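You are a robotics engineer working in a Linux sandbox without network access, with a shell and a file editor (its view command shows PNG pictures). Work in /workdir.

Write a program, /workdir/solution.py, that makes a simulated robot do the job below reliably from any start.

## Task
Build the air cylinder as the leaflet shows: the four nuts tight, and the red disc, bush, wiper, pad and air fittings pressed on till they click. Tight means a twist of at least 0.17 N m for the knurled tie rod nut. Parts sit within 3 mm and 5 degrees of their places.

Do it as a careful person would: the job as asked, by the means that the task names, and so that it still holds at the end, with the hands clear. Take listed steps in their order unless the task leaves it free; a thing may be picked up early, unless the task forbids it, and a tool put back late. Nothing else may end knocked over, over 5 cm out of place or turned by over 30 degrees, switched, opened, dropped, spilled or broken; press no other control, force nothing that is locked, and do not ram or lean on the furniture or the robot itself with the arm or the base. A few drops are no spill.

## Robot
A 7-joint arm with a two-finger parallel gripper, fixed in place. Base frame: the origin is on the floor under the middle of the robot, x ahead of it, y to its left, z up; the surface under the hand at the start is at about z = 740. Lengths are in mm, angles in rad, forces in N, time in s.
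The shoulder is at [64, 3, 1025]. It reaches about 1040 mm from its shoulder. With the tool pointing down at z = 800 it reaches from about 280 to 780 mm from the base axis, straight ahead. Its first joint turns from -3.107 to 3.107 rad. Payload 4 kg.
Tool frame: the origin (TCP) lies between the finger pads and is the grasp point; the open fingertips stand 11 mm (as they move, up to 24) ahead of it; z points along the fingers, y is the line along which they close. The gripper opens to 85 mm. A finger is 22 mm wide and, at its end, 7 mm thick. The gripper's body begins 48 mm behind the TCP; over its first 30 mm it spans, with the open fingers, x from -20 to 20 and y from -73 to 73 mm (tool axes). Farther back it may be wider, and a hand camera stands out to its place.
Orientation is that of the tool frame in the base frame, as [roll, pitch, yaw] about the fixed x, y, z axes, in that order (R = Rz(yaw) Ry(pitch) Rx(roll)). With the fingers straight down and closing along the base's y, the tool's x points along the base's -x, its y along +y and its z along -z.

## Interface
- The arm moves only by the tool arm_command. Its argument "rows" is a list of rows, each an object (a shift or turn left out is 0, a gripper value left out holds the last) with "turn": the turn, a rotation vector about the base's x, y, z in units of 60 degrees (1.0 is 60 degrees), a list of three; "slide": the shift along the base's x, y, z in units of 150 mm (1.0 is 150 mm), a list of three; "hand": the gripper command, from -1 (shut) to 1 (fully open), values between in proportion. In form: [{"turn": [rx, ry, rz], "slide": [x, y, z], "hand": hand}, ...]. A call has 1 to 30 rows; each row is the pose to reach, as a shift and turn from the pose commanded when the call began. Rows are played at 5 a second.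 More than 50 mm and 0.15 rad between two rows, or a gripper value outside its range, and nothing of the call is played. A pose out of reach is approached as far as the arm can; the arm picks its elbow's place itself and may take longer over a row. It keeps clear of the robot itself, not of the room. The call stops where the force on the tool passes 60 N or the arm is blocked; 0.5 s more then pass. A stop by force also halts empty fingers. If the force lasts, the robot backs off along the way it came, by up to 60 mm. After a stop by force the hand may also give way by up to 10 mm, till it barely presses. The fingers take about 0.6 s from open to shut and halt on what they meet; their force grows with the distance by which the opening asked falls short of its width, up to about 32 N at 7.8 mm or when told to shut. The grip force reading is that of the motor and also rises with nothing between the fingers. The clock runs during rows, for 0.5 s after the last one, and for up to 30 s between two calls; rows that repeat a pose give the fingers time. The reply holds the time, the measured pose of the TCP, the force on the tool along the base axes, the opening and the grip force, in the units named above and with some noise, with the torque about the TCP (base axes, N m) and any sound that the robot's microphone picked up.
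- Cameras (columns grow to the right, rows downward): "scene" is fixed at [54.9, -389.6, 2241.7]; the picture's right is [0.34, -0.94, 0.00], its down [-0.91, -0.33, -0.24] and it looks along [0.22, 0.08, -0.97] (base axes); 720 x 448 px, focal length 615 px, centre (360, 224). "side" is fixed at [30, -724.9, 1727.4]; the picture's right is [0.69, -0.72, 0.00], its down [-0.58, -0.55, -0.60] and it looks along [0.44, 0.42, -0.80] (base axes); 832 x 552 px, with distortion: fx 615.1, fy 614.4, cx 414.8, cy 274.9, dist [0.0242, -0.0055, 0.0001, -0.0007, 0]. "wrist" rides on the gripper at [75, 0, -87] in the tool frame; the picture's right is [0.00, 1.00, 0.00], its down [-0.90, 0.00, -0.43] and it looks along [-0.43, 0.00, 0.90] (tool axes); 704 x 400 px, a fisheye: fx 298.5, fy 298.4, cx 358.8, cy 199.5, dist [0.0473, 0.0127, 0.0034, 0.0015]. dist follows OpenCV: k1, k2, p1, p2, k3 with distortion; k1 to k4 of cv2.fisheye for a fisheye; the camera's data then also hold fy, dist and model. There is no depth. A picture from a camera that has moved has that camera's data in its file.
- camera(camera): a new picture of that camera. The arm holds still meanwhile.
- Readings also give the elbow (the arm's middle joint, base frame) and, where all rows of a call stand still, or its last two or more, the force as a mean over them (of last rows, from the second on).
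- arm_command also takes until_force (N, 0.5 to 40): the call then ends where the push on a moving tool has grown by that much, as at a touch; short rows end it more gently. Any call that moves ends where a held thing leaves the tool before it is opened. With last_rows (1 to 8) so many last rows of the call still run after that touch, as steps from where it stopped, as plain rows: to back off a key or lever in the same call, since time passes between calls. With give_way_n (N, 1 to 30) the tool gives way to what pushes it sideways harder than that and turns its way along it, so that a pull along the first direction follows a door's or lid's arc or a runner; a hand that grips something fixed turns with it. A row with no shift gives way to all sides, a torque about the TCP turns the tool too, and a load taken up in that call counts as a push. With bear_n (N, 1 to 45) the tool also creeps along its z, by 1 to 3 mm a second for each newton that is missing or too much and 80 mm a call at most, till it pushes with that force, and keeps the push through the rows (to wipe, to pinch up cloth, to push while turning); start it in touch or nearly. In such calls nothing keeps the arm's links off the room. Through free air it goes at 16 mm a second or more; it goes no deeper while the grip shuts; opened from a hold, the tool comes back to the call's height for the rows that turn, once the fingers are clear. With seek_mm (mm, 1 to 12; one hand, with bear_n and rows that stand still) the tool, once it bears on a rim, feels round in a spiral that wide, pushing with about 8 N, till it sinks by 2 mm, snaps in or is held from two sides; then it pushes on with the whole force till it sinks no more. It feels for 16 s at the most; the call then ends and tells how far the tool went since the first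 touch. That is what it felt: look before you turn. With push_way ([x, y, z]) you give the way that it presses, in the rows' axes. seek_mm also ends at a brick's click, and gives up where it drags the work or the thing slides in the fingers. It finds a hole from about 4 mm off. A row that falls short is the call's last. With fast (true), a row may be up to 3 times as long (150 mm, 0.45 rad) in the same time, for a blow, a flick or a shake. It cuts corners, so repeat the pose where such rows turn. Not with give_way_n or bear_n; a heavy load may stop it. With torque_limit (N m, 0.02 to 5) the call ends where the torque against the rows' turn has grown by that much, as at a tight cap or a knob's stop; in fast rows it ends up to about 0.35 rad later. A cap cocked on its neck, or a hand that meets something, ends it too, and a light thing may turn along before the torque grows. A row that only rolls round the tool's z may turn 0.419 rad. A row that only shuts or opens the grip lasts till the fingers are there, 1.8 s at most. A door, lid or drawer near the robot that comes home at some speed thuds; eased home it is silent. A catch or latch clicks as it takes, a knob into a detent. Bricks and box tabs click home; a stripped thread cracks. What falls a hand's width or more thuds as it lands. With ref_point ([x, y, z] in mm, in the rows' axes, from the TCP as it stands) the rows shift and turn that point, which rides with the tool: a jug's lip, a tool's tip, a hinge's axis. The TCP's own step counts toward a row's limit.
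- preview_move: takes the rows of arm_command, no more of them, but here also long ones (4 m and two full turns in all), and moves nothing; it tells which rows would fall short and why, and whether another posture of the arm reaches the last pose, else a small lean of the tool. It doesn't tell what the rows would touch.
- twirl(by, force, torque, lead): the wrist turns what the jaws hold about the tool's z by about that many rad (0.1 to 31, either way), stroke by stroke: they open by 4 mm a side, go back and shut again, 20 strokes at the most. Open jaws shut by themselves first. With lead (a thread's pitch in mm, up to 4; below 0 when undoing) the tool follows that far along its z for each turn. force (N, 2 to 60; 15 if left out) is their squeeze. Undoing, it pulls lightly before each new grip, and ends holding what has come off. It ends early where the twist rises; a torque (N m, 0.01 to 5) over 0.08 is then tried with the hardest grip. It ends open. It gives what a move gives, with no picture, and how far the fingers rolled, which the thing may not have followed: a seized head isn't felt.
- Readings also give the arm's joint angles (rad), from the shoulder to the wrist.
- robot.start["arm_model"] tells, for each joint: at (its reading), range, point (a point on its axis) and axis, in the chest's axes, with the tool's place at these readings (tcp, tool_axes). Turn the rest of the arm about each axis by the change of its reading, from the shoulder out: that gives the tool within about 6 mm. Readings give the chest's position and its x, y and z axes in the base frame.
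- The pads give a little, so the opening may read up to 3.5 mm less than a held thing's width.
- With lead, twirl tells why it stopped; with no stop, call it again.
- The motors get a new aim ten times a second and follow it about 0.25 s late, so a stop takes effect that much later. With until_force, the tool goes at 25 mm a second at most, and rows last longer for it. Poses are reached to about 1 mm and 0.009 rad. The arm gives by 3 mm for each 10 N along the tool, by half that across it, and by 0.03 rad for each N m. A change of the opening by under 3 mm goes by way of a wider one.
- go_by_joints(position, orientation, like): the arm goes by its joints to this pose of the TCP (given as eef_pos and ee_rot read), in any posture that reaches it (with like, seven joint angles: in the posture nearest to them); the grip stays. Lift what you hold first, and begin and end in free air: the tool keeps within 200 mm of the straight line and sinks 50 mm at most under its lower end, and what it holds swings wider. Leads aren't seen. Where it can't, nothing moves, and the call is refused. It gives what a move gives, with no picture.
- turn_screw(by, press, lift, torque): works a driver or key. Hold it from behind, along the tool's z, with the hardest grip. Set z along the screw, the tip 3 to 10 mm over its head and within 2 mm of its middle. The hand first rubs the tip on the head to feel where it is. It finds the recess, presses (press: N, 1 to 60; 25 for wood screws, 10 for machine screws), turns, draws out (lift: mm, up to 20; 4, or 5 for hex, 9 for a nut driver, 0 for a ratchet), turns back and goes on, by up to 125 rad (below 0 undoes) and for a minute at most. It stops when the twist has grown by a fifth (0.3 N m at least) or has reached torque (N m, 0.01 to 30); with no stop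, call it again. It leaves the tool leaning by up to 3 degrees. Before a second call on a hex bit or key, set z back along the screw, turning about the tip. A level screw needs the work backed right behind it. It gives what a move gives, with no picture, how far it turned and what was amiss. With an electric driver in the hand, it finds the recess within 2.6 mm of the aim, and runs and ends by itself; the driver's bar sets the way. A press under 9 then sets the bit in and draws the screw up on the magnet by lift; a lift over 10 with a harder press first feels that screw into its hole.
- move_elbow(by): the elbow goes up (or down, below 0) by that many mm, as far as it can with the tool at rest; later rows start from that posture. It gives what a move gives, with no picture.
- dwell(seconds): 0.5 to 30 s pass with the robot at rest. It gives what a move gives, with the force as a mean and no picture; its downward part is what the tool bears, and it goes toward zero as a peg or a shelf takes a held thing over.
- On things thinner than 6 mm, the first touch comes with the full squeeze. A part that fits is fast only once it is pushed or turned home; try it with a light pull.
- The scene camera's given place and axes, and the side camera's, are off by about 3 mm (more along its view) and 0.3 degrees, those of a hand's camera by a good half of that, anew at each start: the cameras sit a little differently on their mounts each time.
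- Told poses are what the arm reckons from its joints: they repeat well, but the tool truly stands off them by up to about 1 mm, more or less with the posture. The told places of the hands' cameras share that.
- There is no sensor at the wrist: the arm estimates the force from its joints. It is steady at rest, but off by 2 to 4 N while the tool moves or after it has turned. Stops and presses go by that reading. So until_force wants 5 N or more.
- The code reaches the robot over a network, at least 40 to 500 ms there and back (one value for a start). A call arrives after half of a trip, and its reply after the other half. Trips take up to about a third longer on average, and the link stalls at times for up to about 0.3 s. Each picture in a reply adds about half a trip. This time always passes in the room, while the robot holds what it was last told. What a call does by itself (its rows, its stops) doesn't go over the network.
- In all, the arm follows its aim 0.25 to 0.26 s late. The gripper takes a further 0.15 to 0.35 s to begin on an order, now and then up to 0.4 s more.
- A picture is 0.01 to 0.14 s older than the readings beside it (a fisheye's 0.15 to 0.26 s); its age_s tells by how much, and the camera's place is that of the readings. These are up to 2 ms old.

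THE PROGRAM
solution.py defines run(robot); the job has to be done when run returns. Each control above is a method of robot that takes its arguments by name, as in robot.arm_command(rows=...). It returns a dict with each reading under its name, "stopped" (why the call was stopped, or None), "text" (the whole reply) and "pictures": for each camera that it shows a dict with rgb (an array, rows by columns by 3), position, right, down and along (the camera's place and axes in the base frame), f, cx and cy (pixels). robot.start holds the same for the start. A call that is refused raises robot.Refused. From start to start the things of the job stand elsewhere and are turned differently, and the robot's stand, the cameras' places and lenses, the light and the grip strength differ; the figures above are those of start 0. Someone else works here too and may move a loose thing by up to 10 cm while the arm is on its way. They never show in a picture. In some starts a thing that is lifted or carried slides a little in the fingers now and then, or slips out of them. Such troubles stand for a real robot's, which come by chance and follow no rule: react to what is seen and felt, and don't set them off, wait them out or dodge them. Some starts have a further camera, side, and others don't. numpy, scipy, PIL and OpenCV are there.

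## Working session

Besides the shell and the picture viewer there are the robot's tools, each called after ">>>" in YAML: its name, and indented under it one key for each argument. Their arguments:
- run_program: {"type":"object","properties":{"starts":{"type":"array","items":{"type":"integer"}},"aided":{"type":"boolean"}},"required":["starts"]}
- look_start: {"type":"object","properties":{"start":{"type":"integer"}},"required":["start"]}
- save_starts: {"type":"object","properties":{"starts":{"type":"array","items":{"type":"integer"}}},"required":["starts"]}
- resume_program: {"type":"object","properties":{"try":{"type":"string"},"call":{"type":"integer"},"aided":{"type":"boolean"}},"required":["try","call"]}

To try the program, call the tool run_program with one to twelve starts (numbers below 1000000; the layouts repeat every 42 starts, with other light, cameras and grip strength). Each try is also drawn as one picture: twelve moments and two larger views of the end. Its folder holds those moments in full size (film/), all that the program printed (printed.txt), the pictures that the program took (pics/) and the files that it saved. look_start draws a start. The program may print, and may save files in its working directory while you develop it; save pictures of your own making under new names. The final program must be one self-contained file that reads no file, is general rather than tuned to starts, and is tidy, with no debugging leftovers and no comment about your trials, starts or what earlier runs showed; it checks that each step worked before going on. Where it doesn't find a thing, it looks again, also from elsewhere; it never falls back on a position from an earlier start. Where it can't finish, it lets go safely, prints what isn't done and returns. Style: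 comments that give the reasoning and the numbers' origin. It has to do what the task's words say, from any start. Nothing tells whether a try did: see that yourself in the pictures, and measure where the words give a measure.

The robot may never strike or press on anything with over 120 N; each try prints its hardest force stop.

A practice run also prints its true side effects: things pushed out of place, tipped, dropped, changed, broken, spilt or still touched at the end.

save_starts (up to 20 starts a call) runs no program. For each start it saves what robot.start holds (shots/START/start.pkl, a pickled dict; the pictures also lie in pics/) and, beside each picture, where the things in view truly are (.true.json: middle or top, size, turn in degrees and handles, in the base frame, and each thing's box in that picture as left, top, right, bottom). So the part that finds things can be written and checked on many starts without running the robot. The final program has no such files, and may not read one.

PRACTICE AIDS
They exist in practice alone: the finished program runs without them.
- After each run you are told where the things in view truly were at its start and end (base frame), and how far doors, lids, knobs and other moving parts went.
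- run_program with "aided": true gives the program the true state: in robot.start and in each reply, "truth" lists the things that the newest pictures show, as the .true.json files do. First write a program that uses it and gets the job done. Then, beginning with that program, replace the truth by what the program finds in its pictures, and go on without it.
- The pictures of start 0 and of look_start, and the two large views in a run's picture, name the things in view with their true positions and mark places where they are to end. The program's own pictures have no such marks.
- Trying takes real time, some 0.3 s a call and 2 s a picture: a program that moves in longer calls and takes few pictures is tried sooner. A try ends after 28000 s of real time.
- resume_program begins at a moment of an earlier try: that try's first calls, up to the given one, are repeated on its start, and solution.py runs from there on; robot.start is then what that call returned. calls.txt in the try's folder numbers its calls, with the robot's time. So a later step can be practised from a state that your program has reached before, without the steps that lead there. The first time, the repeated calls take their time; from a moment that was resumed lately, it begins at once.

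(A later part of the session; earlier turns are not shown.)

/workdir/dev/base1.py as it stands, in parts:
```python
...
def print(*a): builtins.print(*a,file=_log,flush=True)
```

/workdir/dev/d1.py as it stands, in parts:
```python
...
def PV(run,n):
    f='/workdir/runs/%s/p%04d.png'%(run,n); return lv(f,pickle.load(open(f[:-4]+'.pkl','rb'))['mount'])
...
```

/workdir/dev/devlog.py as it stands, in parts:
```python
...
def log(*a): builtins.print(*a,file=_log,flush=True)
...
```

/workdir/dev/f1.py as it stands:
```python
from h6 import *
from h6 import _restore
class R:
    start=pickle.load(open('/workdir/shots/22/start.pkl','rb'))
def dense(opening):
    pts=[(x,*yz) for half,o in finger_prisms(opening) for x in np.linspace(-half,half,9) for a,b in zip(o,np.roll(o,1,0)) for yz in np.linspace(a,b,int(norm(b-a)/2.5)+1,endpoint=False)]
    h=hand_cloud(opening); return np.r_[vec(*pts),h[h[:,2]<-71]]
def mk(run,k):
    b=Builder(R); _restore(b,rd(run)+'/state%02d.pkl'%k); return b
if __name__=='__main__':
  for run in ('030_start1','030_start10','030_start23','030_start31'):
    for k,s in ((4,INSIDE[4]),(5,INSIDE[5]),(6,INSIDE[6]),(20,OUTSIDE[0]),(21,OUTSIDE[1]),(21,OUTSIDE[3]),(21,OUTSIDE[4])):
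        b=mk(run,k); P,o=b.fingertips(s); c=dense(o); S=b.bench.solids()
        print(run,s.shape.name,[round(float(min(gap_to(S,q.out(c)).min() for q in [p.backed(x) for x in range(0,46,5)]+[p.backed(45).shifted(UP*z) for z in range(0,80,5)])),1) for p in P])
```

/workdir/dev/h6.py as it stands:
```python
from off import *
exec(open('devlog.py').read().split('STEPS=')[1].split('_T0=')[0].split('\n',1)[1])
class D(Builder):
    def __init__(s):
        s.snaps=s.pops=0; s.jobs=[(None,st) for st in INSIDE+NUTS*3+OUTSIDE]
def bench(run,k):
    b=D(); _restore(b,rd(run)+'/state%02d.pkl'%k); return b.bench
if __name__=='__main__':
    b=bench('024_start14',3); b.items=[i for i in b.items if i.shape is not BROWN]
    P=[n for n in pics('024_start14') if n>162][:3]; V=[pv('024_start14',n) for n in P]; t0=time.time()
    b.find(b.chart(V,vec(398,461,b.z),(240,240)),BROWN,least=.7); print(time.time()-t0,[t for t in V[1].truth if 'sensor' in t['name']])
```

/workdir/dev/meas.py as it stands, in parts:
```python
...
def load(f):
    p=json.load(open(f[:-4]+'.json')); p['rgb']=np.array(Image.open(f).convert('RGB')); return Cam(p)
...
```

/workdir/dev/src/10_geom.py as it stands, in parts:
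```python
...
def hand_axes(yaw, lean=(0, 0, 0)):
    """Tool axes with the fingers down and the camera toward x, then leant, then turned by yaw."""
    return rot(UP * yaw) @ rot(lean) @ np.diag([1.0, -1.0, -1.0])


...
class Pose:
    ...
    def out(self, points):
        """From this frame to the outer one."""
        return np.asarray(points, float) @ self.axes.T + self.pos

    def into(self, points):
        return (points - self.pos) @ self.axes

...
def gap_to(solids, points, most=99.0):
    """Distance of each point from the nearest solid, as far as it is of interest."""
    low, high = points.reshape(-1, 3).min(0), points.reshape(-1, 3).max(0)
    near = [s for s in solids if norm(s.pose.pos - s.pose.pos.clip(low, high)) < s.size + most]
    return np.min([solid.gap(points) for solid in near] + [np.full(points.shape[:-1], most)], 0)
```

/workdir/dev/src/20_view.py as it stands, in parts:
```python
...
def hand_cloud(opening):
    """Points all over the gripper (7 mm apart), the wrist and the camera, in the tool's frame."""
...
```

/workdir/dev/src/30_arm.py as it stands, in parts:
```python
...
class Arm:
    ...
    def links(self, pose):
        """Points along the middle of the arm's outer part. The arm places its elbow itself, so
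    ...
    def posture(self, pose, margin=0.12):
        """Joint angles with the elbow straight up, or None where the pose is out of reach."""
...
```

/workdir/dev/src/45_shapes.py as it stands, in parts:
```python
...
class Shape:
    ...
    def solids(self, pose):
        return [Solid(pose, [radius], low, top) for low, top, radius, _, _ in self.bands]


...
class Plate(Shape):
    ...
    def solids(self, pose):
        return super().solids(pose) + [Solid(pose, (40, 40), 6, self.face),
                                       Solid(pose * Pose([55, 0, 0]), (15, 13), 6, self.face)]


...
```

>>> run_program:
  starts: [27,28,29,30,1,2,5,22]
  aided: true

```text
start 27: the program ran to its end; ended at 2423 s after 1205 calls; force stops 0; side effects: none; picture: runs/042_start27/film.png
truly, at the start (base frame, mm): barrel seal middle [366.0, 588.0, 750.0], turned -38.0 degrees; piston rod middle [412.0, 235.0, 808.0], turned -164.0 degrees; piston seal middle [287.0, 632.0, 750.0], turned -53.0 degrees; sensor ring middle [346.0, 698.0, 743.0], turned -41.0 degrees; cushion ring middle [217.0, 512.0, 743.0], turned -69.0 degrees; cylinder barrel middle [651.0, 322.0, 772.0], turned 10.0 degrees; cylinder head middle [759.0, 209.0, 758.0], turned -120.0 degrees; retaining disc middle [311.0, 502.0, 752.0], turned -45.0 degrees; knurled tie rod nut middle [288.0, 397.0, 751.0], turned -14.0 degrees; knurled tie rod nut middle [454.0, 613.0, 751.0], turned 147.0 degrees; knurled tie rod nut middle [570.0, 109.0, 751.0], turned 87.0 degrees; knurled tie rod nut middle [463.0, 177.0, 751.0], turned -125.0 degrees; rod bush middle [529.0, 166.0, 752.0], turned 166.0 degrees; rod wiper ring middle [165.0, 624.0, 749.0], turned -29.0 degrees; pressure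 pad middle [178.0, 723.0, 752.0], turned -90.0 degrees; air fitting middle [339.0, 333.0, 755.0], turned 19.0 degrees
truly, at the end (base frame, mm): barrel seal middle [467.0, 396.0, 774.0], turned -38.0 degrees; piston rod middle [467.0, 396.0, 835.0], turned 100.0 degrees; piston seal middle [466.0, 396.0, 792.0], turned 168.0 degrees; sensor ring middle [466.0, 396.0, 799.0], turned -42.0 degrees; cushion ring middle [467.0, 396.0, 813.0], turned -52.0 degrees; cylinder barrel middle [467.0, 396.0, 808.0], turned 12.0 degrees; cylinder head middle [477.0, 385.0, 852.0], turned -45.0 degrees; retaining disc middle [467.0, 396.0, 806.0], turned -45.0 degrees; knurled tie rod nut middle [313.0, 422.0, 752.0], turned -126.0 degrees; knurled tie rod nut middle [509.0, 396.0, 870.0], turned -80.0 degrees; knurled tie rod nut middle [467.0, 354.0, 870.0], turned -109.0 degrees; knurled tie rod nut middle [467.0, 438.0, 870.0], turned -13.0 degrees; rod bush middle [467.0, 396.0, 866.0], turned 104.0 degrees; rod wiper ring middle [467.0, 396.0, 882.0], turned 125.0 degrees; pressure pad middle [467.0, 396.0, 903.0], turned -168.0 degrees; air fitting middle [457.0, 356.0, 896.0], turned 62.0 degrees

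start 28: the program ran to its end; ended at 633 s after 343 calls; force stops 0; side effects: cy barrel on the floor; picture: runs/042_start28/film.png
truly, at the start (base frame, mm): barrel seal middle [570.0, 235.0, 750.0], turned -90.0 degrees; piston rod middle [471.0, -47.0, 808.0], turned 123.0 degrees; piston seal middle [545.0, 328.0, 749.0], turned -76.0 degrees; sensor ring middle [495.0, 442.0, 747.0], turned -92.0 degrees; cushion ring middle [401.0, 201.0, 743.0], turned -112.0 degrees; cylinder barrel middle [375.0, -9.0, 772.0], turned 147.0 degrees; cylinder head middle [706.0, -263.0, 758.0], turned 170.0 degrees; retaining disc middle [475.0, 235.0, 752.0], turned -90.0 degrees; knurled tie rod nut middle [332.0, 194.0, 751.0], turned 139.0 degrees; knurled tie rod nut middle [583.0, 175.0, 751.0], turned 156.0 degrees; knurled tie rod nut middle [407.0, 358.0, 751.0], turned 167.0 degrees; knurled tie rod nut middle [605.0, 123.0, 751.0], turned -71.0 degrees; rod bush middle [369.0, -225.0, 752.0], turned -137.0 degrees; rod wiper ring middle [481.0, 320.0, 752.0], turned -90.0 degrees; pressure pad middle [345.0, 334.0, 752.0], turned 12.0 degrees; air fitting middle [505.0, -254.0, 755.0], turned 59.0 degrees
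truly, at the end (base frame, mm): barrel seal middle [510.0, 50.0, 774.0], turned 53.0 degrees; piston rod middle [510.0, 50.0, 835.0], turned 89.0 degrees; piston seal middle [510.0, 50.0, 792.0], turned 175.0 degrees; sensor ring middle [510.0, 50.0, 799.0], turned -142.0 degrees; cushion ring middle [510.0, 50.0, 813.0], turned 176.0 degrees; cylinder barrel middle [565.0, -46.0, 28.0], turned 91.0 degrees; cylinder head middle [706.0, -263.0, 758.0], turned 170.0 degrees; retaining disc middle [510.0, 50.0, 806.0], turned -74.0 degrees; knurled tie rod nut middle [332.0, 194.0, 751.0], turned 139.0 degrees; knurled tie rod nut middle [583.0, 175.0, 751.0], turned 156.0 degrees; knurled tie rod nut middle [407.0, 358.0, 751.0], turned 167.0 degrees; knurled tie rod nut middle [605.0, 123.0, 751.0], turned -71.0 degrees; rod bush middle [369.0, -225.0, 752.0], turned -137.0 degrees; rod wiper ring middle [481.0, 320.0, 752.0], turned -90.0 degrees; pressure pad middle [345.0, 334.0, 752.0], turned 12.0 degrees; air fitting middle [505.0, -254.0, 755.0], turned 59.0 degrees
Stopped: cap on surveys.
Not done: fit cylinder barrel (1), fit cylinder head (1), fit tie rod nut (4), <lambda> tie rod nut (8), fit rod bush (1), fit rod wiper ring (1), fit pressure pad (1), fit air fitting (2).

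start 29: the program ran to its end; ended at 3328 s after 1805 calls; force stops 0; side effects: none; picture: runs/042_start29/film.png
truly, at the start (base frame, mm): barrel seal middle [447.0, 535.0, 742.0], turned -53.0 degrees; piston rod middle [603.0, 348.0, 808.0], turned 47.0 degrees; piston seal middle [393.0, 611.0, 744.0], turned -27.0 degrees; sensor ring middle [350.0, 685.0, 743.0], turned -31.0 degrees; cushion ring middle [257.0, 500.0, 751.0], turned -44.0 degrees; cylinder barrel middle [512.0, 457.0, 772.0], turned 175.0 degrees; cylinder head middle [824.0, 178.0, 758.0], turned 48.0 degrees; retaining disc middle [314.0, 431.0, 752.0], turned -49.0 degrees; knurled tie rod nut middle [268.0, 310.0, 751.0], turned 173.0 degrees; knurled tie rod nut middle [589.0, 272.0, 751.0], turned 16.0 degrees; knurled tie rod nut middle [545.0, 46.0, 751.0], turned -158.0 degrees; knurled tie rod nut middle [613.0, 211.0, 751.0], turned -179.0 degrees; rod bush middle [323.0, 297.0, 752.0], turned -132.0 degrees; rod wiper ring middle [217.0, 463.0, 744.0], turned -53.0 degrees; pressure pad middle [203.0, 388.0, 752.0], turned 141.0 degrees; air fitting middle [486.0, 112.0, 755.0], turned 77.0 degrees
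truly, at the end (base frame, mm): barrel seal middle [467.0, 325.0, 774.0], turned -56.0 degrees; piston rod middle [467.0, 325.0, 835.0], turned 48.0 degrees; piston seal middle [467.0, 325.0, 792.0], turned 158.0 degrees; sensor ring middle [467.0, 325.0, 799.0], turned -17.0 degrees; cushion ring middle [467.0, 325.0, 813.0], turned -91.0 degrees; cylinder barrel middle [467.0, 325.0, 808.0], turned 175.0 degrees; cylinder head middle [477.0, 315.0, 852.0], turned -45.0 degrees; retaining disc middle [467.0, 325.0, 806.0], turned -45.0 degrees; knurled tie rod nut middle [467.0, 283.0, 870.0], turned -112.0 degrees; knurled tie rod nut middle [424.0, 325.0, 870.0], turned 102.0 degrees; knurled tie rod nut middle [509.0, 325.0, 870.0], turned -52.0 degrees; knurled tie rod nut middle [467.0, 368.0, 870.0], turned -44.0 degrees; rod bush middle [106.0, 181.0, 58.0], turned -56.0 degrees; rod wiper ring middle [467.0, 326.0, 874.0], turned -134.0 degrees; pressure pad middle [467.0, 325.0, 903.0], turned 154.0 degrees; air fitting middle [508.0, 285.0, 864.0], turned -44.0 degrees

start 30: the program ran to its end; ended at 293 s after 134 calls; force stops 0; side effects: none; picture: runs/042_start30/film.png
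truly, at the start (base frame, mm): barrel seal middle [631.0, 58.0, 742.0], turned -87.0 degrees; piston rod middle [367.0, -364.0, 808.0], turned 83.0 degrees; piston seal middle [550.0, 265.0, 750.0], turned -93.0 degrees; sensor ring middle [657.0, 250.0, 743.0], turned -112.0 degrees; cushion ring middle [407.0, 99.0, 743.0], turned -56.0 degrees; cylinder barrel middle [354.0, -134.0, 772.0], turned 97.0 degrees; cylinder head middle [709.0, -373.0, 758.0], turned 52.0 degrees; retaining disc middle [474.0, 136.0, 752.0], turned -97.0 degrees; knurled tie rod nut middle [384.0, 189.0, 751.0], turned -166.0 degrees; knurled tie rod nut middle [599.0, -205.0, 751.0], turned -129.0 degrees; knurled tie rod nut middle [620.0, -126.0, 751.0], turned 100.0 degrees; knurled tie rod nut middle [396.0, -236.0, 751.0], turned 93.0 degrees; rod bush middle [596.0, -467.0, 752.0], turned 164.0 degrees; rod wiper ring middle [423.0, 315.0, 744.0], turned -66.0 degrees; pressure pad middle [343.0, -289.0, 752.0], turned -77.0 degrees; air fitting middle [511.0, -192.0, 755.0], turned 112.0 degrees
truly, at the end (base frame, mm): barrel seal middle [510.0, -50.0, 774.0], turned -87.0 degrees; piston rod middle [422.0, -272.0, 769.0], turned 88.0 degrees; piston seal middle [550.0, 265.0, 750.0], turned -93.0 degrees; sensor ring middle [657.0, 250.0, 743.0], turned -112.0 degrees; cushion ring middle [407.0, 99.0, 743.0], turned -56.0 degrees; cylinder barrel middle [354.0, -134.0, 772.0], turned 97.0 degrees; cylinder head middle [709.0, -373.0, 758.0], turned 52.0 degrees; retaining disc middle [474.0, 136.0, 752.0], turned -97.0 degrees; knurled tie rod nut middle [384.0, 189.0, 751.0], turned -166.0 degrees; knurled tie rod nut middle [599.0, -205.0, 751.0], turned -129.0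 degrees; knurled tie rod nut middle [620.0, -126.0, 751.0], turned 100.0 degrees; knurled tie rod nut middle [396.0, -236.0, 751.0], turned 93.0 degrees; rod bush middle [596.0, -467.0, 752.0], turned 164.0 degrees; rod wiper ring middle [423.0, 315.0, 744.0], turned -66.0 degrees; pressure pad middle [343.0, -289.0, 752.0], turned -77.0 degrees; air fitting middle [511.0, -192.0, 755.0], turned 112.0 degrees
Stopped: cap on surveys.
Not done: fit piston rod (1), fit piston seal (1), fit sensor ring (1), fit retaining disc (1), fit cushion ring (1), fit cylinder barrel (1), fit cylinder head (1), fit tie rod nut (4), <lambda> tie rod nut (8), fit rod bush (1), fit rod wiper ring (1), fit pressure pad (1), fit air fitting (2).

start 1: the program ran to its end; ended at 2249 s after 907 calls; force stops 0; side effects: none; picture: runs/042_start1/film.png
truly, at the start (base frame, mm): barrel seal middle [378.0, 499.0, 750.0], turned -45.0 degrees; piston rod middle [704.0, -43.0, 808.0], turned 175.0 degrees; piston seal middle [376.0, 615.0, 744.0], turned -65.0 degrees; sensor ring middle [326.0, 689.0, 743.0], turned -69.0 degrees; cushion ring middle [282.0, 514.0, 743.0], turned -23.0 degrees; cylinder barrel middle [640.0, 327.0, 772.0], turned -171.0 degrees; cylinder head middle [746.0, 165.0, 758.0], turned 39.0 degrees; retaining disc middle [311.0, 431.0, 752.0], turned -45.0 degrees; knurled tie rod nut middle [553.0, 411.0, 751.0], turned -64.0 degrees; knurled tie rod nut middle [495.0, 51.0, 751.0], turned 133.0 degrees; knurled tie rod nut middle [432.0, 160.0, 751.0], turned -141.0 degrees; knurled tie rod nut middle [461.0, 474.0, 751.0], turned 90.0 degrees; rod bush middle [371.0, 250.0, 752.0], turned 81.0 degrees; rod wiper ring middle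 [242.0, 633.0, 752.0], turned -67.0 degrees; pressure pad middle [45.0, 526.0, 752.0], turned 71.0 degrees; air fitting middle [527.0, 111.0, 755.0], turned -59.0 degrees
truly, at the end (base frame, mm): barrel seal middle [467.0, 326.0, 774.0], turned -69.0 degrees; piston rod middle [467.0, 325.0, 835.0], turned 176.0 degrees; piston seal middle [467.0, 325.0, 792.0], turned -53.0 degrees; sensor ring middle [466.0, 325.0, 799.0], turned -65.0 degrees; cushion ring middle [467.0, 325.0, 813.0], turned -31.0 degrees; cylinder barrel middle [467.0, 325.0, 808.0], turned 57.0 degrees; cylinder head middle [477.0, 315.0, 852.0], turned -44.0 degrees; retaining disc middle [467.0, 325.0, 806.0], turned -30.0 degrees; knurled tie rod nut middle [616.0, 462.0, 752.0], turned 24.0 degrees; knurled tie rod nut middle [509.0, 325.0, 870.0], turned -111.0 degrees; knurled tie rod nut middle [467.0, 283.0, 870.0], turned -22.0 degrees; knurled tie rod nut middle [467.0, 368.0, 870.0], turned -138.0 degrees; rod bush middle [467.0, 325.0, 866.0], turned -29.0 degrees; rod wiper ring middle [633.0, 764.0, 746.0], turned 103.0 degrees; pressure pad middle [467.0, 325.0, 903.0], turned 32.0 degrees; air fitting middle [508.0, 285.0, 864.0], turned -45.0 degrees

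start 2: the program ran to its end; ended at 2313 s after 949 calls; force stops 0; side effects: none; picture: runs/042_start2/film.png
truly, at the start (base frame, mm): barrel seal middle [449.0, 428.0, 750.0], turned -45.0 degrees; piston rod middle [553.0, -20.0, 808.0], turned 129.0 degrees; piston seal middle [430.0, 511.0, 744.0], turned -45.0 degrees; sensor ring middle [376.0, 579.0, 743.0], turned -43.0 degrees; cushion ring middle [251.0, 372.0, 743.0], turned -76.0 degrees; cylinder barrel middle [865.0, -23.0, 772.0], turned -133.0 degrees; cylinder head middle [754.0, 130.0, 758.0], turned 2.0 degrees; retaining disc middle [382.0, 361.0, 752.0], turned -45.0 degrees; knurled tie rod nut middle [529.0, 82.0, 751.0], turned -128.0 degrees; knurled tie rod nut middle [423.0, 163.0, 751.0], turned -70.0 degrees; knurled tie rod nut middle [508.0, 384.0, 751.0], turned 121.0 degrees; knurled tie rod nut middle [370.0, 127.0, 751.0], turned 33.0 degrees; rod bush middle [427.0, 235.0, 752.0], turned 12.0 degrees; rod wiper ring middle [315.0, 325.0, 744.0], turned -62.0 degrees; pressure pad middle [259.0, 263.0, 752.0], turned -155.0 degrees; air fitting middle [625.0, -76.0, 755.0], turned 55.0 degrees
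truly, at the end (base frame, mm): barrel seal middle [537.0, 255.0, 774.0], turned -45.0 degrees; piston rod middle [538.0, 255.0, 835.0], turned 129.0 degrees; piston seal middle [538.0, 255.0, 792.0], turned -144.0 degrees; sensor ring middle [538.0, 255.0, 799.0], turned -94.0 degrees; cushion ring middle [537.0, 255.0, 813.0], turned -70.0 degrees; cylinder barrel middle [538.0, 255.0, 808.0], turned -147.0 degrees; cylinder head middle [549.0, 244.0, 852.0], turned -45.0 degrees; retaining disc middle [538.0, 255.0, 806.0], turned -47.0 degrees; knurled tie rod nut middle [510.0, 246.0, 870.0], turned -144.0 degrees; knurled tie rod nut middle [537.0, 297.0, 870.0], turned 89.0 degrees; knurled tie rod nut middle [580.0, 255.0, 870.0], turned -85.0 degrees; knurled tie rod nut middle [537.0, 212.0, 870.0], turned -169.0 degrees; rod bush middle [538.0, 255.0, 866.0], turned 61.0 degrees; rod wiper ring middle [586.0, -21.0, 754.0], turned 118.0 degrees; pressure pad middle [538.0, 255.0, 903.0], turned -148.0 degrees; air fitting middle [579.0, 214.0, 864.0], turned 71.0 degrees

start 5: the program ran to its end; ended at 2420 s after 1055 calls; force stops 0; side effects: cy nut3 on the floor; picture: runs/042_start5/film.png
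truly, at the start (base frame, mm): barrel seal middle [541.0, 212.0, 748.0], turned -89.0 degrees; piston rod middle [267.0, -35.0, 808.0], turned 24.0 degrees; piston seal middle [517.0, 308.0, 752.0], turned -98.0 degrees; sensor ring middle [613.0, 367.0, 743.0], turned -81.0 degrees; cushion ring middle [360.0, 158.0, 743.0], turned -99.0 degrees; cylinder barrel middle [364.0, 33.0, 772.0], turned -51.0 degrees; cylinder head middle [644.0, -298.0, 758.0], turned -131.0 degrees; retaining disc middle [425.0, 185.0, 752.0], turned -90.0 degrees; knurled tie rod nut middle [589.0, -21.0, 751.0], turned 29.0 degrees; knurled tie rod nut middle [249.0, -204.0, 751.0], turned 74.0 degrees; knurled tie rod nut middle [364.0, 210.0, 751.0], turned -5.0 degrees; knurled tie rod nut middle [344.0, -191.0, 751.0], turned 161.0 degrees; rod bush middle [328.0, -265.0, 752.0], turned -66.0 degrees; rod wiper ring middle [339.0, 260.0, 744.0], turned -116.0 degrees; pressure pad middle [259.0, -140.0, 752.0], turned -23.0 degrees; air fitting middle [523.0, -198.0, 755.0], turned -24.0 degrees
truly, at the end (base frame, mm): barrel seal middle [460.0, 1.0, 774.0], turned 51.0 degrees; piston rod middle [460.0, 0.0, 835.0], turned -43.0 degrees; piston seal middle [460.0, 0.0, 792.0], turned 130.0 degrees; sensor ring middle [460.0, 1.0, 799.0], turned -77.0 degrees; cushion ring middle [460.0, 0.0, 813.0], turned -123.0 degrees; cylinder barrel middle [460.0, 1.0, 808.0], turned -74.0 degrees; cylinder head middle [460.0, -14.0, 852.0], turned -90.0 degrees; retaining disc middle [460.0, 0.0, 806.0], turned -40.0 degrees; knurled tie rod nut middle [490.0, 30.0, 870.0], turned 145.0 degrees; knurled tie rod nut middle [490.0, -30.0, 870.0], turned -63.0 degrees; knurled tie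 rod nut middle [430.0, -30.0, 870.0], turned 55.0 degrees; knurled tie rod nut middle [714.0, -224.0, 12.0], turned 38.0 degrees; rod bush middle [460.0, 1.0, 866.0], turned -16.0 degrees; rod wiper ring middle [460.0, 1.0, 882.0], turned -163.0 degrees; pressure pad middle [460.0, 0.0, 903.0], turned 150.0 degrees; air fitting middle [460.0, -57.0, 864.0], turned -48.0 degrees

start 22: the program ran to its end; ended at 312 s after 130 calls; force stops 0; side effects: none; picture: runs/042_start22/film.png
truly, at the start (base frame, mm): barrel seal middle [594.0, 104.0, 746.0], turned -91.0 degrees; piston rod middle [371.0, -54.0, 808.0], turned 90.0 degrees; piston seal middle [665.0, 145.0, 744.0], turned -87.0 degrees; sensor ring middle [570.0, 305.0, 751.0], turned -90.0 degrees; cushion ring middle [397.0, 163.0, 743.0], turned -103.0 degrees; cylinder barrel middle [552.0, -211.0, 772.0], turned -19.0 degrees; cylinder head middle [622.0, -397.0, 758.0], turned 171.0 degrees; retaining disc middle [470.0, 130.0, 752.0], turned -93.0 degrees; knurled tie rod nut middle [675.0, -3.0, 751.0], turned 165.0 degrees; knurled tie rod nut middle [315.0, -329.0, 751.0], turned -80.0 degrees; knurled tie rod nut middle [347.0, 122.0, 751.0], turned 80.0 degrees; knurled tie rod nut middle [415.0, -150.0, 751.0], turned 90.0 degrees; rod bush middle [667.0, -104.0, 752.0], turned 139.0 degrees; rod wiper ring middle [403.0, 281.0, 744.0], turned -113.0 degrees; pressure pad middle [335.0, 190.0, 752.0], turned 178.0 degrees; air fitting middle [317.0, -239.0, 755.0], turned -15.0 degrees
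truly, at the end (base frame, mm): barrel seal middle [550.0, -25.0, 767.0], turned -113.0 degrees; piston rod middle [371.0, -54.0, 808.0], turned 90.0 degrees; piston seal middle [665.0, 145.0, 744.0], turned -87.0 degrees; sensor ring middle [570.0, 305.0, 751.0], turned -90.0 degrees; cushion ring middle [397.0, 163.0, 743.0], turned -103.0 degrees; cylinder barrel middle [552.0, -211.0, 772.0], turned -19.0 degrees; cylinder head middle [622.0, -397.0, 758.0], turned 171.0 degrees; retaining disc middle [470.0, 130.0, 752.0], turned -93.0 degrees; knurled tie rod nut middle [675.0, -3.0, 751.0], turned 165.0 degrees; knurled tie rod nut middle [315.0, -329.0, 751.0], turned -80.0 degrees; knurled tie rod nut middle [347.0, 122.0, 751.0], turned 80.0 degrees; knurled tie rod nut middle [415.0, -150.0, 751.0], turned 90.0 degrees; rod bush middle [667.0, -104.0, 752.0], turned 139.0 degrees; rod wiper ring middle [403.0, 281.0, 744.0], turned -113.0 degrees; pressure pad middle [335.0, 190.0, 752.0], turned 178.0 degrees; air fitting middle [317.0, -239.0, 755.0], turned -15.0 degrees
Stopped: cap on surveys.
Not done: fit barrel seal (1), fit piston rod (1), fit piston seal (1), fit sensor ring (1), fit retaining disc (1), fit cushion ring (1), fit cylinder barrel (1), fit cylinder head (1), fit tie rod nut (4), <lambda> tie rod nut (8), fit rod bush (1), fit rod wiper ring (1), fit pressure pad (1), fit air fitting (2).
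```

```bash
cd /workdir/dev; ./mk; ./dr 042 | cut -c1-260; grep -h "^DROP" ../runs/042_*/log.txt | wc -l
```

```text
042_start1
   7 cylinder head [ 58. -156. 54.] -> [ 63.4 -177.9] foot -7.0 tilt 9 pics 27 ['could not be got between the fi', 'has turned in the fingers'] 2 
   10 tie rod nut [ -51. -130. 103.] -> [ -60.3 -137.6] foot 22.0 tilt 0 pics 20 [] 0 
   21 rod wiper ring [ 40. 90. 158.] -> [427.5 193.4] foot -1.0 tilt 9 pics 34 [] 0 ['rod wiper ring cap on surveys']
   24 air fitting [-76. 284. 50.] -> [ 0.5 -57. ] foot 109.0 tilt 0 pics 6 ['arm did not get through (out of reach)', 'arm did not get through (out of reach)', 'arm did not get through (out of reach)', 'arm did not get through (out of reach)'] 6 ['air fitting 
   drops 12
042_start2
   8 tie rod nut [124. 48. 42.] -> [-145.6 16.2] foot 0.0 tilt 0 pics 11 ['is not where it was'] 1 
   11 tie rod nut [-83. 243. 42.] -> [-85.9 344.2] foot -4.0 tilt 90 pics 48 ['hangs askew in the fingers', 'has fallen off', 'is not where it was'] 3 ['tie rod nut cap on surveys']
   20 rod bush [-36. 27. 186.] -> [-118.8 -61.6] foot -4.0 tilt 79 pics 27 ['could not be got between the fingers', 'could not be got between the fingers', "can't be reached"] 3 
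   21 rod wiper ring [-24. 75. 168.] -> [-160.7 -229.2] foot -6.0 tilt 90 pics 34 [] 0 ['rod wiper ring cap on surveys']
   drops 12
042_start22
   0 barrel seal [ 21. 26. 151.] -> [39.8 24.4] foot 3.0 tilt 35 pics 38 ['is not where it was'] 1 ['barrel seal cap on surveys']
   drops 1
042_start27
   8 tie rod nut [-46. 87. 78.] -> [-157. -152.3] foot 0.0 tilt 0 pics 12 ['could not be got between the fing'] 1 
   11 tie rod nut [-55. 77. 150.] -> [168.9 148.3] foot 0.0 tilt 180 pics 54 ['could not be got between the fing', 'could not be got between the fing', 'could not be got between the fing', 'could not be got between the fing'] 6 ['tie rod nut cap on setbacks']
   20 rod bush [ -67. -142. 72.] -> [ -89.8 -408.9] foot -9.0 tilt 80 pics 26 ["can't be reached"] 1 
   22 pressure pad [-10. 150. 66.] -> [ 4.2 156. ] foot 0.0 tilt 180 pics 21 ['could not be got between the fin', 'has turned in the fingers'] 2 
   23 air fitting [-16. -42. 174.] -> [-34.7 -21.4] foot 141.0 tilt 0 pics 34 [] 0 ['air fitting cap on surveys']
   drops 13
042_start28
   0 barrel seal [ 39. 86. 146.] -> [ 73.6 127.6] foot -2.0 tilt 9 pics 21 [] 0 
   6 cylinder barrel [-80. -40. 150.] -> [ 54.6 -96.3] foot -744.0 tilt 90 pics 32 [] 0 ['cylinder barrel cap on surveys']
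   drops 4
042_start29
   2 piston seal [ 52. 58. 168.] -> [74.5 52.9] foot -1.0 tilt 162 pics 17 ['is not where it was'] 1 
   11 tie rod nut [ 43. -80. 162.] -> [ 87.9 -100.6] foot 0.0 tilt 180 pics 36 ['could not be got between the fing', 'could not be got between the fing'] 2 
   20 rod bush [-23. 20. 186.] -> [-356.8 153.3] foot -703.0 tilt 80 pics 34 [] 0 ['rod bush cap on surveys']
   21 rod wiper ring [-46. 212. 42.] -> [-73.3 231.8] foot 0.0 tilt 0 pics 54 ['does not go home', 'does not go home', 'does not go home', 'does not go home'] 6 ['rod wiper ring cap on setbacks']
   22 pressure pad [-39. 102. 150.] -> [-35.8 108. ] foot 0.0 tilt 0 pics 56 ['does not go home', 'does not go home', 'does not go home', 'does not go home'] 6 ['pressure pad cap on setbacks']
   23 air fitting [ -66. -120. 78.] -> [ -67.7 -121.8] foot 15.0 tilt 0 pics 32 ['hangs askew in the fingers', 'arm did not get through (out of reach)', 'arm did not get through (out of reach)', 'arm did not get through (out of reach)'] 6 ['air fitting cap on 
   drops 11
042_start30
   1 piston rod [ -90. -255. 54.] -> [ -87.6 -222.7] foot -2.0 tilt 85 pics 32 [] 0 ['piston rod cap on surveys']
   drops 1
042_start5
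   0 barrel seal [ 44. 69. 154.] -> [ 91.8 121. ] foot -1.0 tilt 176 pics 13 ['could not be got between the fing'] 1 
   2 piston seal [ 41. 88. 122.] -> ? pics 27 [] 0 
   10 tie rod nut [ -56. -148. 60.] -> [-210.6 -204.6] foot 0.0 tilt 0 pics 20 [] 0 
   11 tie rod nut [-22. -39. 184.] -> [30. 29.9] foot 118.0 tilt 0 pics 23 ['is not where it was'] 1 ['tie rod nut cap on surveys']
   20 rod bush [ -48. -163. 42.] -> [-136.6 -222.4] foot 0.0 tilt 180 pics 16 ['could not be got between the fingers'] 1 
   24 air fitting [ 73. -160. 40.] -> [ 0.1 -57.2] foot 109.0 tilt 0 pics 10 ['a part keeps springing loose'] 1 
   drops 15
69
```

```bash
cd /workdir/dev; F=1 ./lf 042_start1 'JOB 24' 'JOB 25' | grep -v "TRUTH" | sed 's/F \[[^]]*\]//' | cut -c1-330 | sed -n 14,36p
```

```text
 #853 4 [587.6, 280.3, 797.6] y-0.75 l-0.01 -0.26  o 16.8 37.1 t 2096.5 
 #854 22 [167.5, 453.9, 803.8] y-0.52 l-0.01 -0.26  o 16.8 36.3 t 2103.7 
 #855 9 until=6 [167.8, 454.1, 768.6] y-0.52 l-0.00 -0.26  o 16.8 37.1 t 2106.7 stopped in row 9: FORCE 
 #856 2 [167.7, 454.1, 768.6] y-0.52 l-0.00 -0.26  o 23.6 0.0 t 2108.5 
 #857 3 [161.3, 457.1, 794.8] y-0.52 l-0.00 -0.26  o 23.6 0.1 t 2110.1 
 #858 18 [155.5, 429.7, 1029.9] y1.35 l-0.00 0.00  o 23.6 0.1 t 2115.7 
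 #859 go_by_joints [155.5, 429.7, 1029.7] y1.35 l-0.00 0.00  o 23.6 0.1 t 2117.1 
 #860 17 [199.5, 445.6, 829.9] y2.90 l-0.00 -0.45  o 26.4 0.1 t 2121.7 
 recheck air fitting 1 [170.62 452.48 747.79] moved [ 0.09 -0.01 -0. ] tilt 90.0 s 0.68 False
 find air fitting 1.04/0.68@170,452,7,90 0.68/0.55@178,447,14,179 0.52/0.35@157,460,14,0
 #862 30 [96.7, 498.4, 819.3] y-0.19 l-0.00 -0.93  o 26.4 0.2 t 2131.8 
 #863 5 [84.1, 503.1, 817.3] y-0.54 l0.01 -0.99  o 26.4 0.1 t 2133.8 
 recheck air fitting 2 [169.99 452.14 747.77] moved [-0.6 -0.34 -0.02] tilt 90.0 s 0.68 False
 #865 14 until=10 [134.5, 471.8, 779.6] y-0.50 l0.00 -0.99  o 26.4 0.1 t 2138.8 
 recheck air fitting 3 [169.43 451.79 747.76] moved [-0.56 -0.35 -0.01] tilt 90.0 s 0.64 False
 #867 6 until=6 [154.7, 461.0, 764.3] y-0.53 l0.00 -0.99  o 26.4 0.0 t 2142.4 
 #868 2 [154.3, 461.1, 764.6] y-0.53 l0.00 -0.99  o 13.6 36.5 t 2144.2 
HELD air fitting [ 3.62 0. 36.21] pitch 0.581
 #869 4 [132.3, 473.1, 780.0] y-0.53 l0.00 -0.99  o 13.6 36.9 t 2146.0 
 #870 11 [211.3, 467.4, 816.5] y0.33 l-0.00 -0.53  o 21.6 0.1 t 2152.2 
DROP air fitting [-76. 284. 50.]
SETBACK dropped on purpose
 #871 2 [211.5, 466.6, 817.0] y0.32 l-0.00 -0.53  o 0.0 29.7 t 2154.2 
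```

```bash
cd /workdir/dev && F=1 ./lf 042_start29 'JOB 23' 'JOB 24' | sed 's/F \[[^]]*\]//' | cut -c1-300 | grep -B16 -A3 -m1 "SETBACK the arm"
```

```text
 TRUTH [508.0, 285.0, 864.0] fix [ 0.9 -57.4] foot 109.0 tilt 0 yaw -44.0
 seen air fitting 1 [-0. 0.04 -1.74] tilt 0.3 s 0.96
 #1780 14 [507.9, 284.3, 946.8] y-0.78 l-0.00 -0.00  o 0.0 25.1 t 3281.4 
 #1781 2 [508.1, 284.0, 948.7] y-0.78 l-0.00 -0.00  o 0.0 25.7 t 3282.4 
 #1782 9 until=6 [508.1, 285.2, 905.7] y-0.78 l-0.00 -0.00  o 0.0 25.9 t 3285.6 
 #1783 5 until=8 [508.2, 285.4, 901.8] y-0.78 l0.00 -0.01  o 0.0 21.8 t 3287.5 stopped in row 5: FORCE 
 pressed 8 [ 0.45 1.47 -0.08]
 #1784 5 until=14 [508.3, 285.0, 901.8] y-0.79 l0.00 0.01  o 0.0 22.0 t 3289.3 stopped in row 5: FORCE 
 pressed 14 [ 0.55 1.07 -0.08]
 #1785 9 until=24 [508.7, 284.2, 901.6] y-0.79 l0.00 -0.00  o 0.0 22.4 t 3291.8 stopped in row 9: FORCE 
 pressed 24 [ 0.95 0.27 -0.28]
 #1786 1 [507.0, 283.2, 905.4] y-0.79 l-0.01 0.00  o 0.0 25.9 t 3293.3 
 #1787 3 [507.3, 283.7, 948.7] y-0.79 l-0.01 0.00  o 0.0 26.0 t 3294.6 
 TRUTH [508.0, 285.0, 864.0] fix [ 0.9 -57.4] foot 109.0 tilt 0 yaw -44.0
 seen air fitting 1 [0.01 0.72 0.38] tilt 0.7 s 0.92
 #1789 26 [506.1, 283.8, 946.8] y1.37 l-0.01 0.00  o 0.0 25.7 t 3300.1 ['out of reach, approached as far as the arm can: row 17 (row 17: joint 6, 7 at i
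SETBACK the arm did not get through (out of reach)
 #1790 2 [506.1, 283.8, 947.2] y1.37 l-0.01 0.00  o 0.0 26.2 t 3301.1 
 TRUTH [508.0, 285.0, 864.0] fix [ 0.9 -57.4] foot 109.0 tilt 0 yaw -44.0
 seen air fitting 1 [ 0.34 0.25 -1.64] tilt 0.2 s 0.93
```

```bash
cd /workdir/dev && grep -h "out of reach" ../runs/0{38,39,40,41,42}_start*/log.txt | grep -c "^  #"; grep -c "SETBACK.*out of reach" ../runs/0{38,39,40,41,42}_start*/log.txt | grep -v ":0"; grep -m1 "out of reach" ../runs/042_start29/log.txt | cut -c1-500;  grep -B12 -A3 -m1 "out of reach" ../runs/042_start1/log.txt | grep -v " pic$" | sed 's/F \[[^]]*\]//' | cut -c1-420; grep -n "^885\|^ *885" ../runs/042_start1/calls.txt | cut -c1-300
```

```text
15
../runs/042_start1/log.txt:6
../runs/042_start2/log.txt:3
../runs/042_start29/log.txt:5
../runs/042_start5/log.txt:1
  #1789 26  [506.1, 283.8, 946.8] y1.37 l-0.01 0.00 F [1.4, 0.9, -0.8] o 0.0 25.7 el -214 t 3300.1  ['out of reach, approached as far as the arm can: row 17 (row 17: joint 6, 7 at its end (1 is at the shoulder); short by 2.0 mm and 0.07 rad)']
  #884 2  [-8.9, 490.4, 818.8] y-0.11 l-0.00 -0.99  o 26.4 0.0 el -101 t 2198.6  
    TRUTH [508.0, 285.0, 864.0] fix [  0.5 -57. ] foot 109.0 tilt 0 yaw -45.0
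  recheck air fitting 2 [ 90.47 479.15 747.77] moved [-0.36 -0.42 -0.02] tilt 90.0 s 0.69 False
  #886 14 until=10 [49.6, 483.8, 779.8] y-0.12 l-0.00 -0.99  o 26.4 0.1 el -108 t 2203.8  
    TRUTH [508.0, 285.0, 864.0] fix [  0.5 -57. ] foot 109.0 tilt 0 yaw -45.0
  recheck air fitting 3 [ 90.17 478.96 747.77] moved [-0.3  -0.19  0.  ] tilt 90.0 s 0.68 False
  #888 6 until=6 [72.3, 480.9, 764.9] y-0.12 l-0.00 -0.99  o 26.4 0.0 el -108 t 2207.3  
  #889 2  [72.5, 481.0, 765.1] y-0.12 l-0.00 -0.99  o 14.0 37.1 el -108 t 2209.1  
HELD air fitting [ 3.12 -0.   36.51] pitch 0.578
  #890 3  [47.0, 484.5, 781.1] y-0.12 l-0.00 -0.99  o 14.0 37.0 el -107 t 2210.7  
  #891 30  [330.9, 433.8, 816.6] y1.86 l-0.01 0.26  o 14.0 36.5 el -222 t 2218.7  ['out of reach, approached as far as the arm can: row 26 (row 26: joint 6, 7 at its end (1 is at the shoulder); short by 13.0 mm and 0.105 rad)']
SETBACK the arm did not get through (out of reach)
  #892 2  [331.0, 433.9, 816.9] y1.86 l-0.01 0.26  o 14.0 37.3 el -222 t 2220.2  
  #893 8  [330.8, 432.9, 816.8] y1.86 l-0.00 0.27  o 14.0 36.6 el -222 t 2221.8  ['out of reach, approached as far as the arm can: row 1 (row 1: joint 6, 7 at its end (1 is at the shoulder); short by 10.0 mm and 0.07 rad)']
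885:885 2199.2 s camera
```

```bash
cd /workdir/dev && grep -h "refused" ../runs/0{38,39,40,41,42}_start*/log.txt | head -3; python - <<'E'
import re,glob
for f in sorted(glob.glob('/workdir/runs/04[012]_start*/log.txt')):
    t=None; out=[]
    for l in open(f):
        m=re.search(r' el (-?\d+) t ([\d.]+)',l)
        if m:
            if 'go_by' in l and t and float(m[2])-t>6: out.append((l.split()[0],round(float(m[2])-t),el))
            t=float(m[2]); el=m[1]
    if out: print(f[14:-8],out)
E
grep -A3 "SETBACK.*out of reach" ../runs/042_start{2,5}/log.txt | grep -v "^--" | sed 's/F \[[^]]*\]//' | cut -c13-150 | head -20; python -c "
import pickle;print(pickle.load(open('/workdir/shots/22/start.pkl','rb'))['arm_model']['range'])"
```

```text
SETBACK the robot refused a move: it found no way there; nothing moved
040_start11 [('#410', 22, '-218')]
041_start30 [('#466', 15, '-232'), ('#716', 17, '-231'), ('#853', 14, '-236')]
041_start5 [('#260', 13, '-221'), ('#338', 14, '-40'), ('#414', 18, '-218'), ('#490', 13, '-228'), ('#566', 12, '-43'), ('#642', 14, '-212'), ('#721', 12, '-222')]
042_start1 [('#844', 12, '-211'), ('#874', 12, '-192')]
042_start2 [('#898', 19, '-235'), ('#916', 13, '-236'), ('#934', 18, '-235')]
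042_start27 [('#937', 14, '-234'), ('#1108', 16, '-211'), ('#1127', 12, '-161')]
042_start29 [('#1804', 12, '-232')]
042_start5 [('#879', 12, '-214'), ('#949', 15, '-238'), ('#990', 15, '-221')]
start2/log.txt:SETBACK the arm did not get through (out of reach)
start2/log.txt-  #896 2  [418.2, -14.0, 944.0] y1.21 l-0.01 -0.46  o 85.2 0.0 el -177 t 2121.8  
start2/log.txt-  #897 15  [500.2, -16.8, 1030.0] y-0.04 l-0.00 0.01  o 85.2 0.1 el -235 t 2125.8  
start2/log.txt-  #898 go_by_joints  [500.2, -17.2, 1030.0] y-0.04 l0.00 -0.00  o 85.2 0.1 el -8 t 2144.5  
start2/log.txt:SETBACK the arm did not get through (out of reach)
start2/log.txt-  #914 2  [418.0, -14.8, 944.2] y1.21 l-0.00 -0.46  o 84.8 0.1 el -179 t 2188.7  
start2/log.txt-  #915 15  [499.5, -18.0, 1030.0] y-0.04 l0.00 0.00  o 84.8 0.1 el -236 t 2192.7  
start2/log.txt-  #916 go_by_joints  [499.9, -18.4, 1030.4] y-0.04 l0.00 0.00  o 85.2 0.1 el -5 t 2206.0  
start2/log.txt:SETBACK the arm did not get through (out of reach)
start2/log.txt-  #932 2  [419.5, -15.3, 943.2] y1.20 l0.00 -0.46  o 84.8 0.0 el -178 t 2249.6  
start2/log.txt-  #933 15  [499.6, -18.2, 1030.5] y-0.05 l0.00 0.00  o 84.8 0.0 el -235 t 2253.6  
start2/log.txt-  #934 go_by_joints  [499.7, -19.0, 1030.0] y-0.04 l0.00 0.00  o 84.8 0.1 el -2 t 2272.1  
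start5/log.txt:SETBACK the arm did not get through (out of reach)
start5/log.txt-  #947 2  [379.1, -243.6, 938.1] y0.48 l-0.01 -0.46  o 85.3 0.1 el -180 t 2159.2  
start5/log.txt-  #948 14  [409.7, -266.5, 1030.6] y-0.65 l0.00 0.00  o 85.3 0.1 el -238 t 2162.8  
start5/log.txt-  #949 go_by_joints  [409.9, -266.9, 1030.1] y-0.65 l0.00 0.00  o 85.3 0.1 el -8 t 2177.6  
[[-3.05433, 3.05433], [-2.19911, 2.19911], [-3.05433, 3.05433], [0.03491, 2.53073], [-3.05433, 3.05433], [-2.04204, 2.04204], [-3.05433, 3.05433]]
```

```bash
cd /workdir/dev && awk '/#898 /,/#914 /' ../runs/042_start2/log.txt | grep -v " pic$\|TRUTH" | sed 's/F \[[^]]*\]//' | cut -c1-250; grep -B3 -A3 "refused" ../runs/04*_start*/log.txt | sed 's/F \[[^]]*\]//' | cut -c9-170
```

```text
  #898 go_by_joints  [500.2, -17.2, 1030.0] y-0.04 l0.00 -0.00  o 85.2 0.1 el -8 t 2144.5  
  #899 18  [407.6, -28.5, 949.7] y1.57 l-0.00 -0.45  o 85.2 0.0 el -33 t 2149.1  
  #901 7  [519.6, 90.3, 948.7] y1.83 l-0.00 -0.44  o 85.2 0.1 el -49 t 2152.1  
  #903 6  [378.4, 142.8, 948.9] y2.08 l0.00 -0.45  o 85.2 0.0 el -54 t 2155.1  
   find air fitting 1.03/0.66@444,101,7,89 0.47/0.32@454,108,14,0 0.39/0.25@462,118,7,90
  #905 6  [451.7, 72.8, 829.1] y1.83 l-0.00 -0.45  o 26.0 0.1 el -59 t 2160.6  
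  recheck air fitting 1 [444.4  101.01 747.64] moved [ 0.21 -0.79  0.  ] tilt 90.0 s 0.72 False
   find air fitting 1.09/0.72@444,100,7,89 0.56/0.40@455,111,14,0
  #907 30  [486.3, 134.7, 858.9] y-1.88 l0.00 -0.56  o 26.0 0.1 el -112 t 2170.3  
  #908 5  [490.5, 143.7, 862.4] y-2.39 l0.00 -0.57  o 26.0 0.0 el -91 t 2172.2  
  recheck air fitting 2 [444.53 101.19 747.63] moved [ 0.09  0.2  -0.01] tilt 90.0 s 0.68 False
  #910 17 until=10 [482.5, 135.0, 839.3] y-2.39 l0.00 -0.56  o 26.0 0.1 el -96 t 2176.4 stopped in row 8: the force on the tool changed by as much as was asked; the commanded pose now lies on the row's line, as far along as the tool got 
  #911 3  [492.9, 146.8, 864.4] y-2.39 l0.00 -0.57  o 26.0 0.0 el -90 t 2177.8  
SETBACK the air fitting could not be got at
  #912 2  [492.9, 146.6, 864.4] y-2.39 l0.00 -0.58  o 26.0 0.1 el -90 t 2179.1  
  #913 30  [418.0, -15.1, 944.3] y1.21 l-0.00 -0.46  o 85.2 0.1 el -177 t 2187.4  ['out of reach, approached as far as the arm can: row 30 (row 30: joint 6, 7 at its end (1 is at the shoulder); short by 6.0 mm and 0.122 rad)']
SETBACK the arm did not get through (out of reach)
  #914 2  [418.0, -14.8, 944.2] y1.21 l-0.00 -0.46  o 84.8 0.1 el -179 t 2188.7  
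042_start27/log.txt-SETBACK the air fitting could not be got between the fingers
042_start27/log.txt-  #1123 2  [259.4, 427.6, 812.2] y0.78 l-0.00 -0.00  o 0.0 24.9 el -165 t 2261.7  
042_start27/log.txt-  #1124 8  [246.0, 399.1, 1030.4] y1.14 l-0.00 -0.00  o 0.0 25.2 el -161 t 2264.0  
042_start27/log.txt:SETBACK the robot refused a move: it found no way there; nothing moved
042_start27/log.txt-  #1125 2  [246.0, 399.1, 1030.1] y1.14 l-0.00 0.00  o 0.0 24.5 el -161 t 2265.0  
042_start27/log.txt-  #1126 3  [246.0, 399.1, 1030.2] y1.14 l-0.00 -0.00  o 0.0 24.8 el -161 t 2266.2  
042_start27/log.txt-  #1127 go_by_joints  [245.5, 399.1, 1030.1] y1.14 l0.00 -0.00  o 0.0 24.9 el -5 t 2278.1  
```

```bash
cd /workdir/dev && grep -B2 "could not be got at" ../runs/042_start*/log.txt | grep "until=10" | cut -c9-150; grep -B1 "could not be got at" ../runs/042_start*/log.txt | grep "#" | cut -c9-150; cat > d5.py <<'E'
from d1 import *
from f1 import mk,dense
b=mk('042_start2',24); t=Pose([482.5,135,839.3],hand_axes(-2.39,[0,-.56,0])); c=hand_cloud(26)
g=gap_to(b.bench.solids(),t.out(c)); k=g.argmin(); print(g[k],c[k],b.bench.fixture.into(t.out(c[k])))
print(gap_to(b.bench.solids(),b.links(t)).min(), b.posture(t))
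print([ (t['name'],t['centre']) for t in PV('042_start2',902).truth])
Image.fromarray(np.hstack([PV('042_start2',n).rgb for n in (909,904)])).save('/tmp/b.png')
E
python d5.py
```

```text
042_start2/log.txt-  #892 17 until=10 [482.1, 136.6, 839.8] y-2.37 l0.00 -0.57 F [-0.4, 0.5, 1.0] o 26.0 0.0 el -52 t 2109.1 stopped in row 8:
042_start2/log.txt-  #910 17 until=10 [482.5, 135.0, 839.3] y-2.39 l0.00 -0.56 F [-0.1, 0.5, 4.2] o 26.0 0.1 el -96 t 2176.4 stopped in row 8:
042_start2/log.txt-  #928 17 until=10 [478.0, 133.6, 835.5] y-2.35 l-0.01 -0.52 F [1.4, -0.6, 0.6] o 26.4 0.1 el -109 t 2237.5 stopped in row 
042_start2/log.txt-  #946 17 until=10 [478.4, 133.5, 835.6] y-2.35 l-0.00 -0.52 F [0.9, -1.1, 0.0] o 26.4 0.1 el -100 t 2303.3 stopped in row 
042_start5/log.txt-  #943 17 until=10 [469.2, -137.4, 833.1] y-1.61 l0.00 -0.57 F [-0.1, 1.7, 0.8] o 26.0 0.1 el -103 t 2149.2 stopped in row 
042_start2/log.txt-  #893 3  [492.3, 147.1, 865.2] y-2.37 l0.00 -0.57 F [-0.1, -1.2, -0.2] o 26.0 0.0 el -51 t 2110.6  
042_start2/log.txt-  #911 3  [492.9, 146.8, 864.4] y-2.39 l0.00 -0.57 F [-0.2, 0.1, 1.0] o 26.0 0.0 el -90 t 2177.8  
042_start2/log.txt-  #929 4  [487.5, 144.0, 861.7] y-2.35 l-0.00 -0.52 F [1.3, -1.5, 0.3] o 26.4 0.0 el -105 t 2239.2  
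042_start2/log.txt-  #947 4  [488.1, 143.5, 861.8] y-2.36 l-0.00 -0.52 F [1.3, 0.7, -0.4] o 26.4 0.1 el -95 t 2305.0  
042_start5/log.txt-  #944 4  [469.9, -121.3, 857.5] y-1.61 l0.00 -0.58 F [1.1, -2.2, -1.2] o 26.0 0.1 el -103 t 2150.7  
7.779144886543151 [-40.57  10.87 -80.  ] [-46.21 -37.55 145.69]
91.17825375937032 [ 0.43  0.93  0.    1.24  0.17  1.51 -2.87]
[('barrel seal', [537.0, 255.0, 774.0]), ('piston rod', [538.0, 255.0, 835.0]), ('piston seal', [538.0, 255.0, 792.0]), ('sensor ring', [538.0, 255.0, 799.0]), ('cushion ring', [537.0, 255.0, 813.0]), ('cylinder barrel', [538.0, 255.0, 808.0]), ('cylinder head', [549.0, 244.0, 852.0]), ('retaining disc', [538.0, 255.0, 806.0]), ('knurled tie rod nut', [510.0, 246.0, 870.0]), ('knurled tie rod nut', [537.0, 297.0, 870.0]), ('knurled tie rod nut', [580.0, 255.0, 870.0]), ('knurled tie rod nut', [537.0, 212.0, 870.0]), ('rod bush', [538.0, 255.0, 866.0]), ('rod wiper ring', [586.0, -21.0, 754.0]), ('pressure pad', [538.0, 255.0, 903.0]), ('air fitting', [579.0, 214.0, 864.0])]
```

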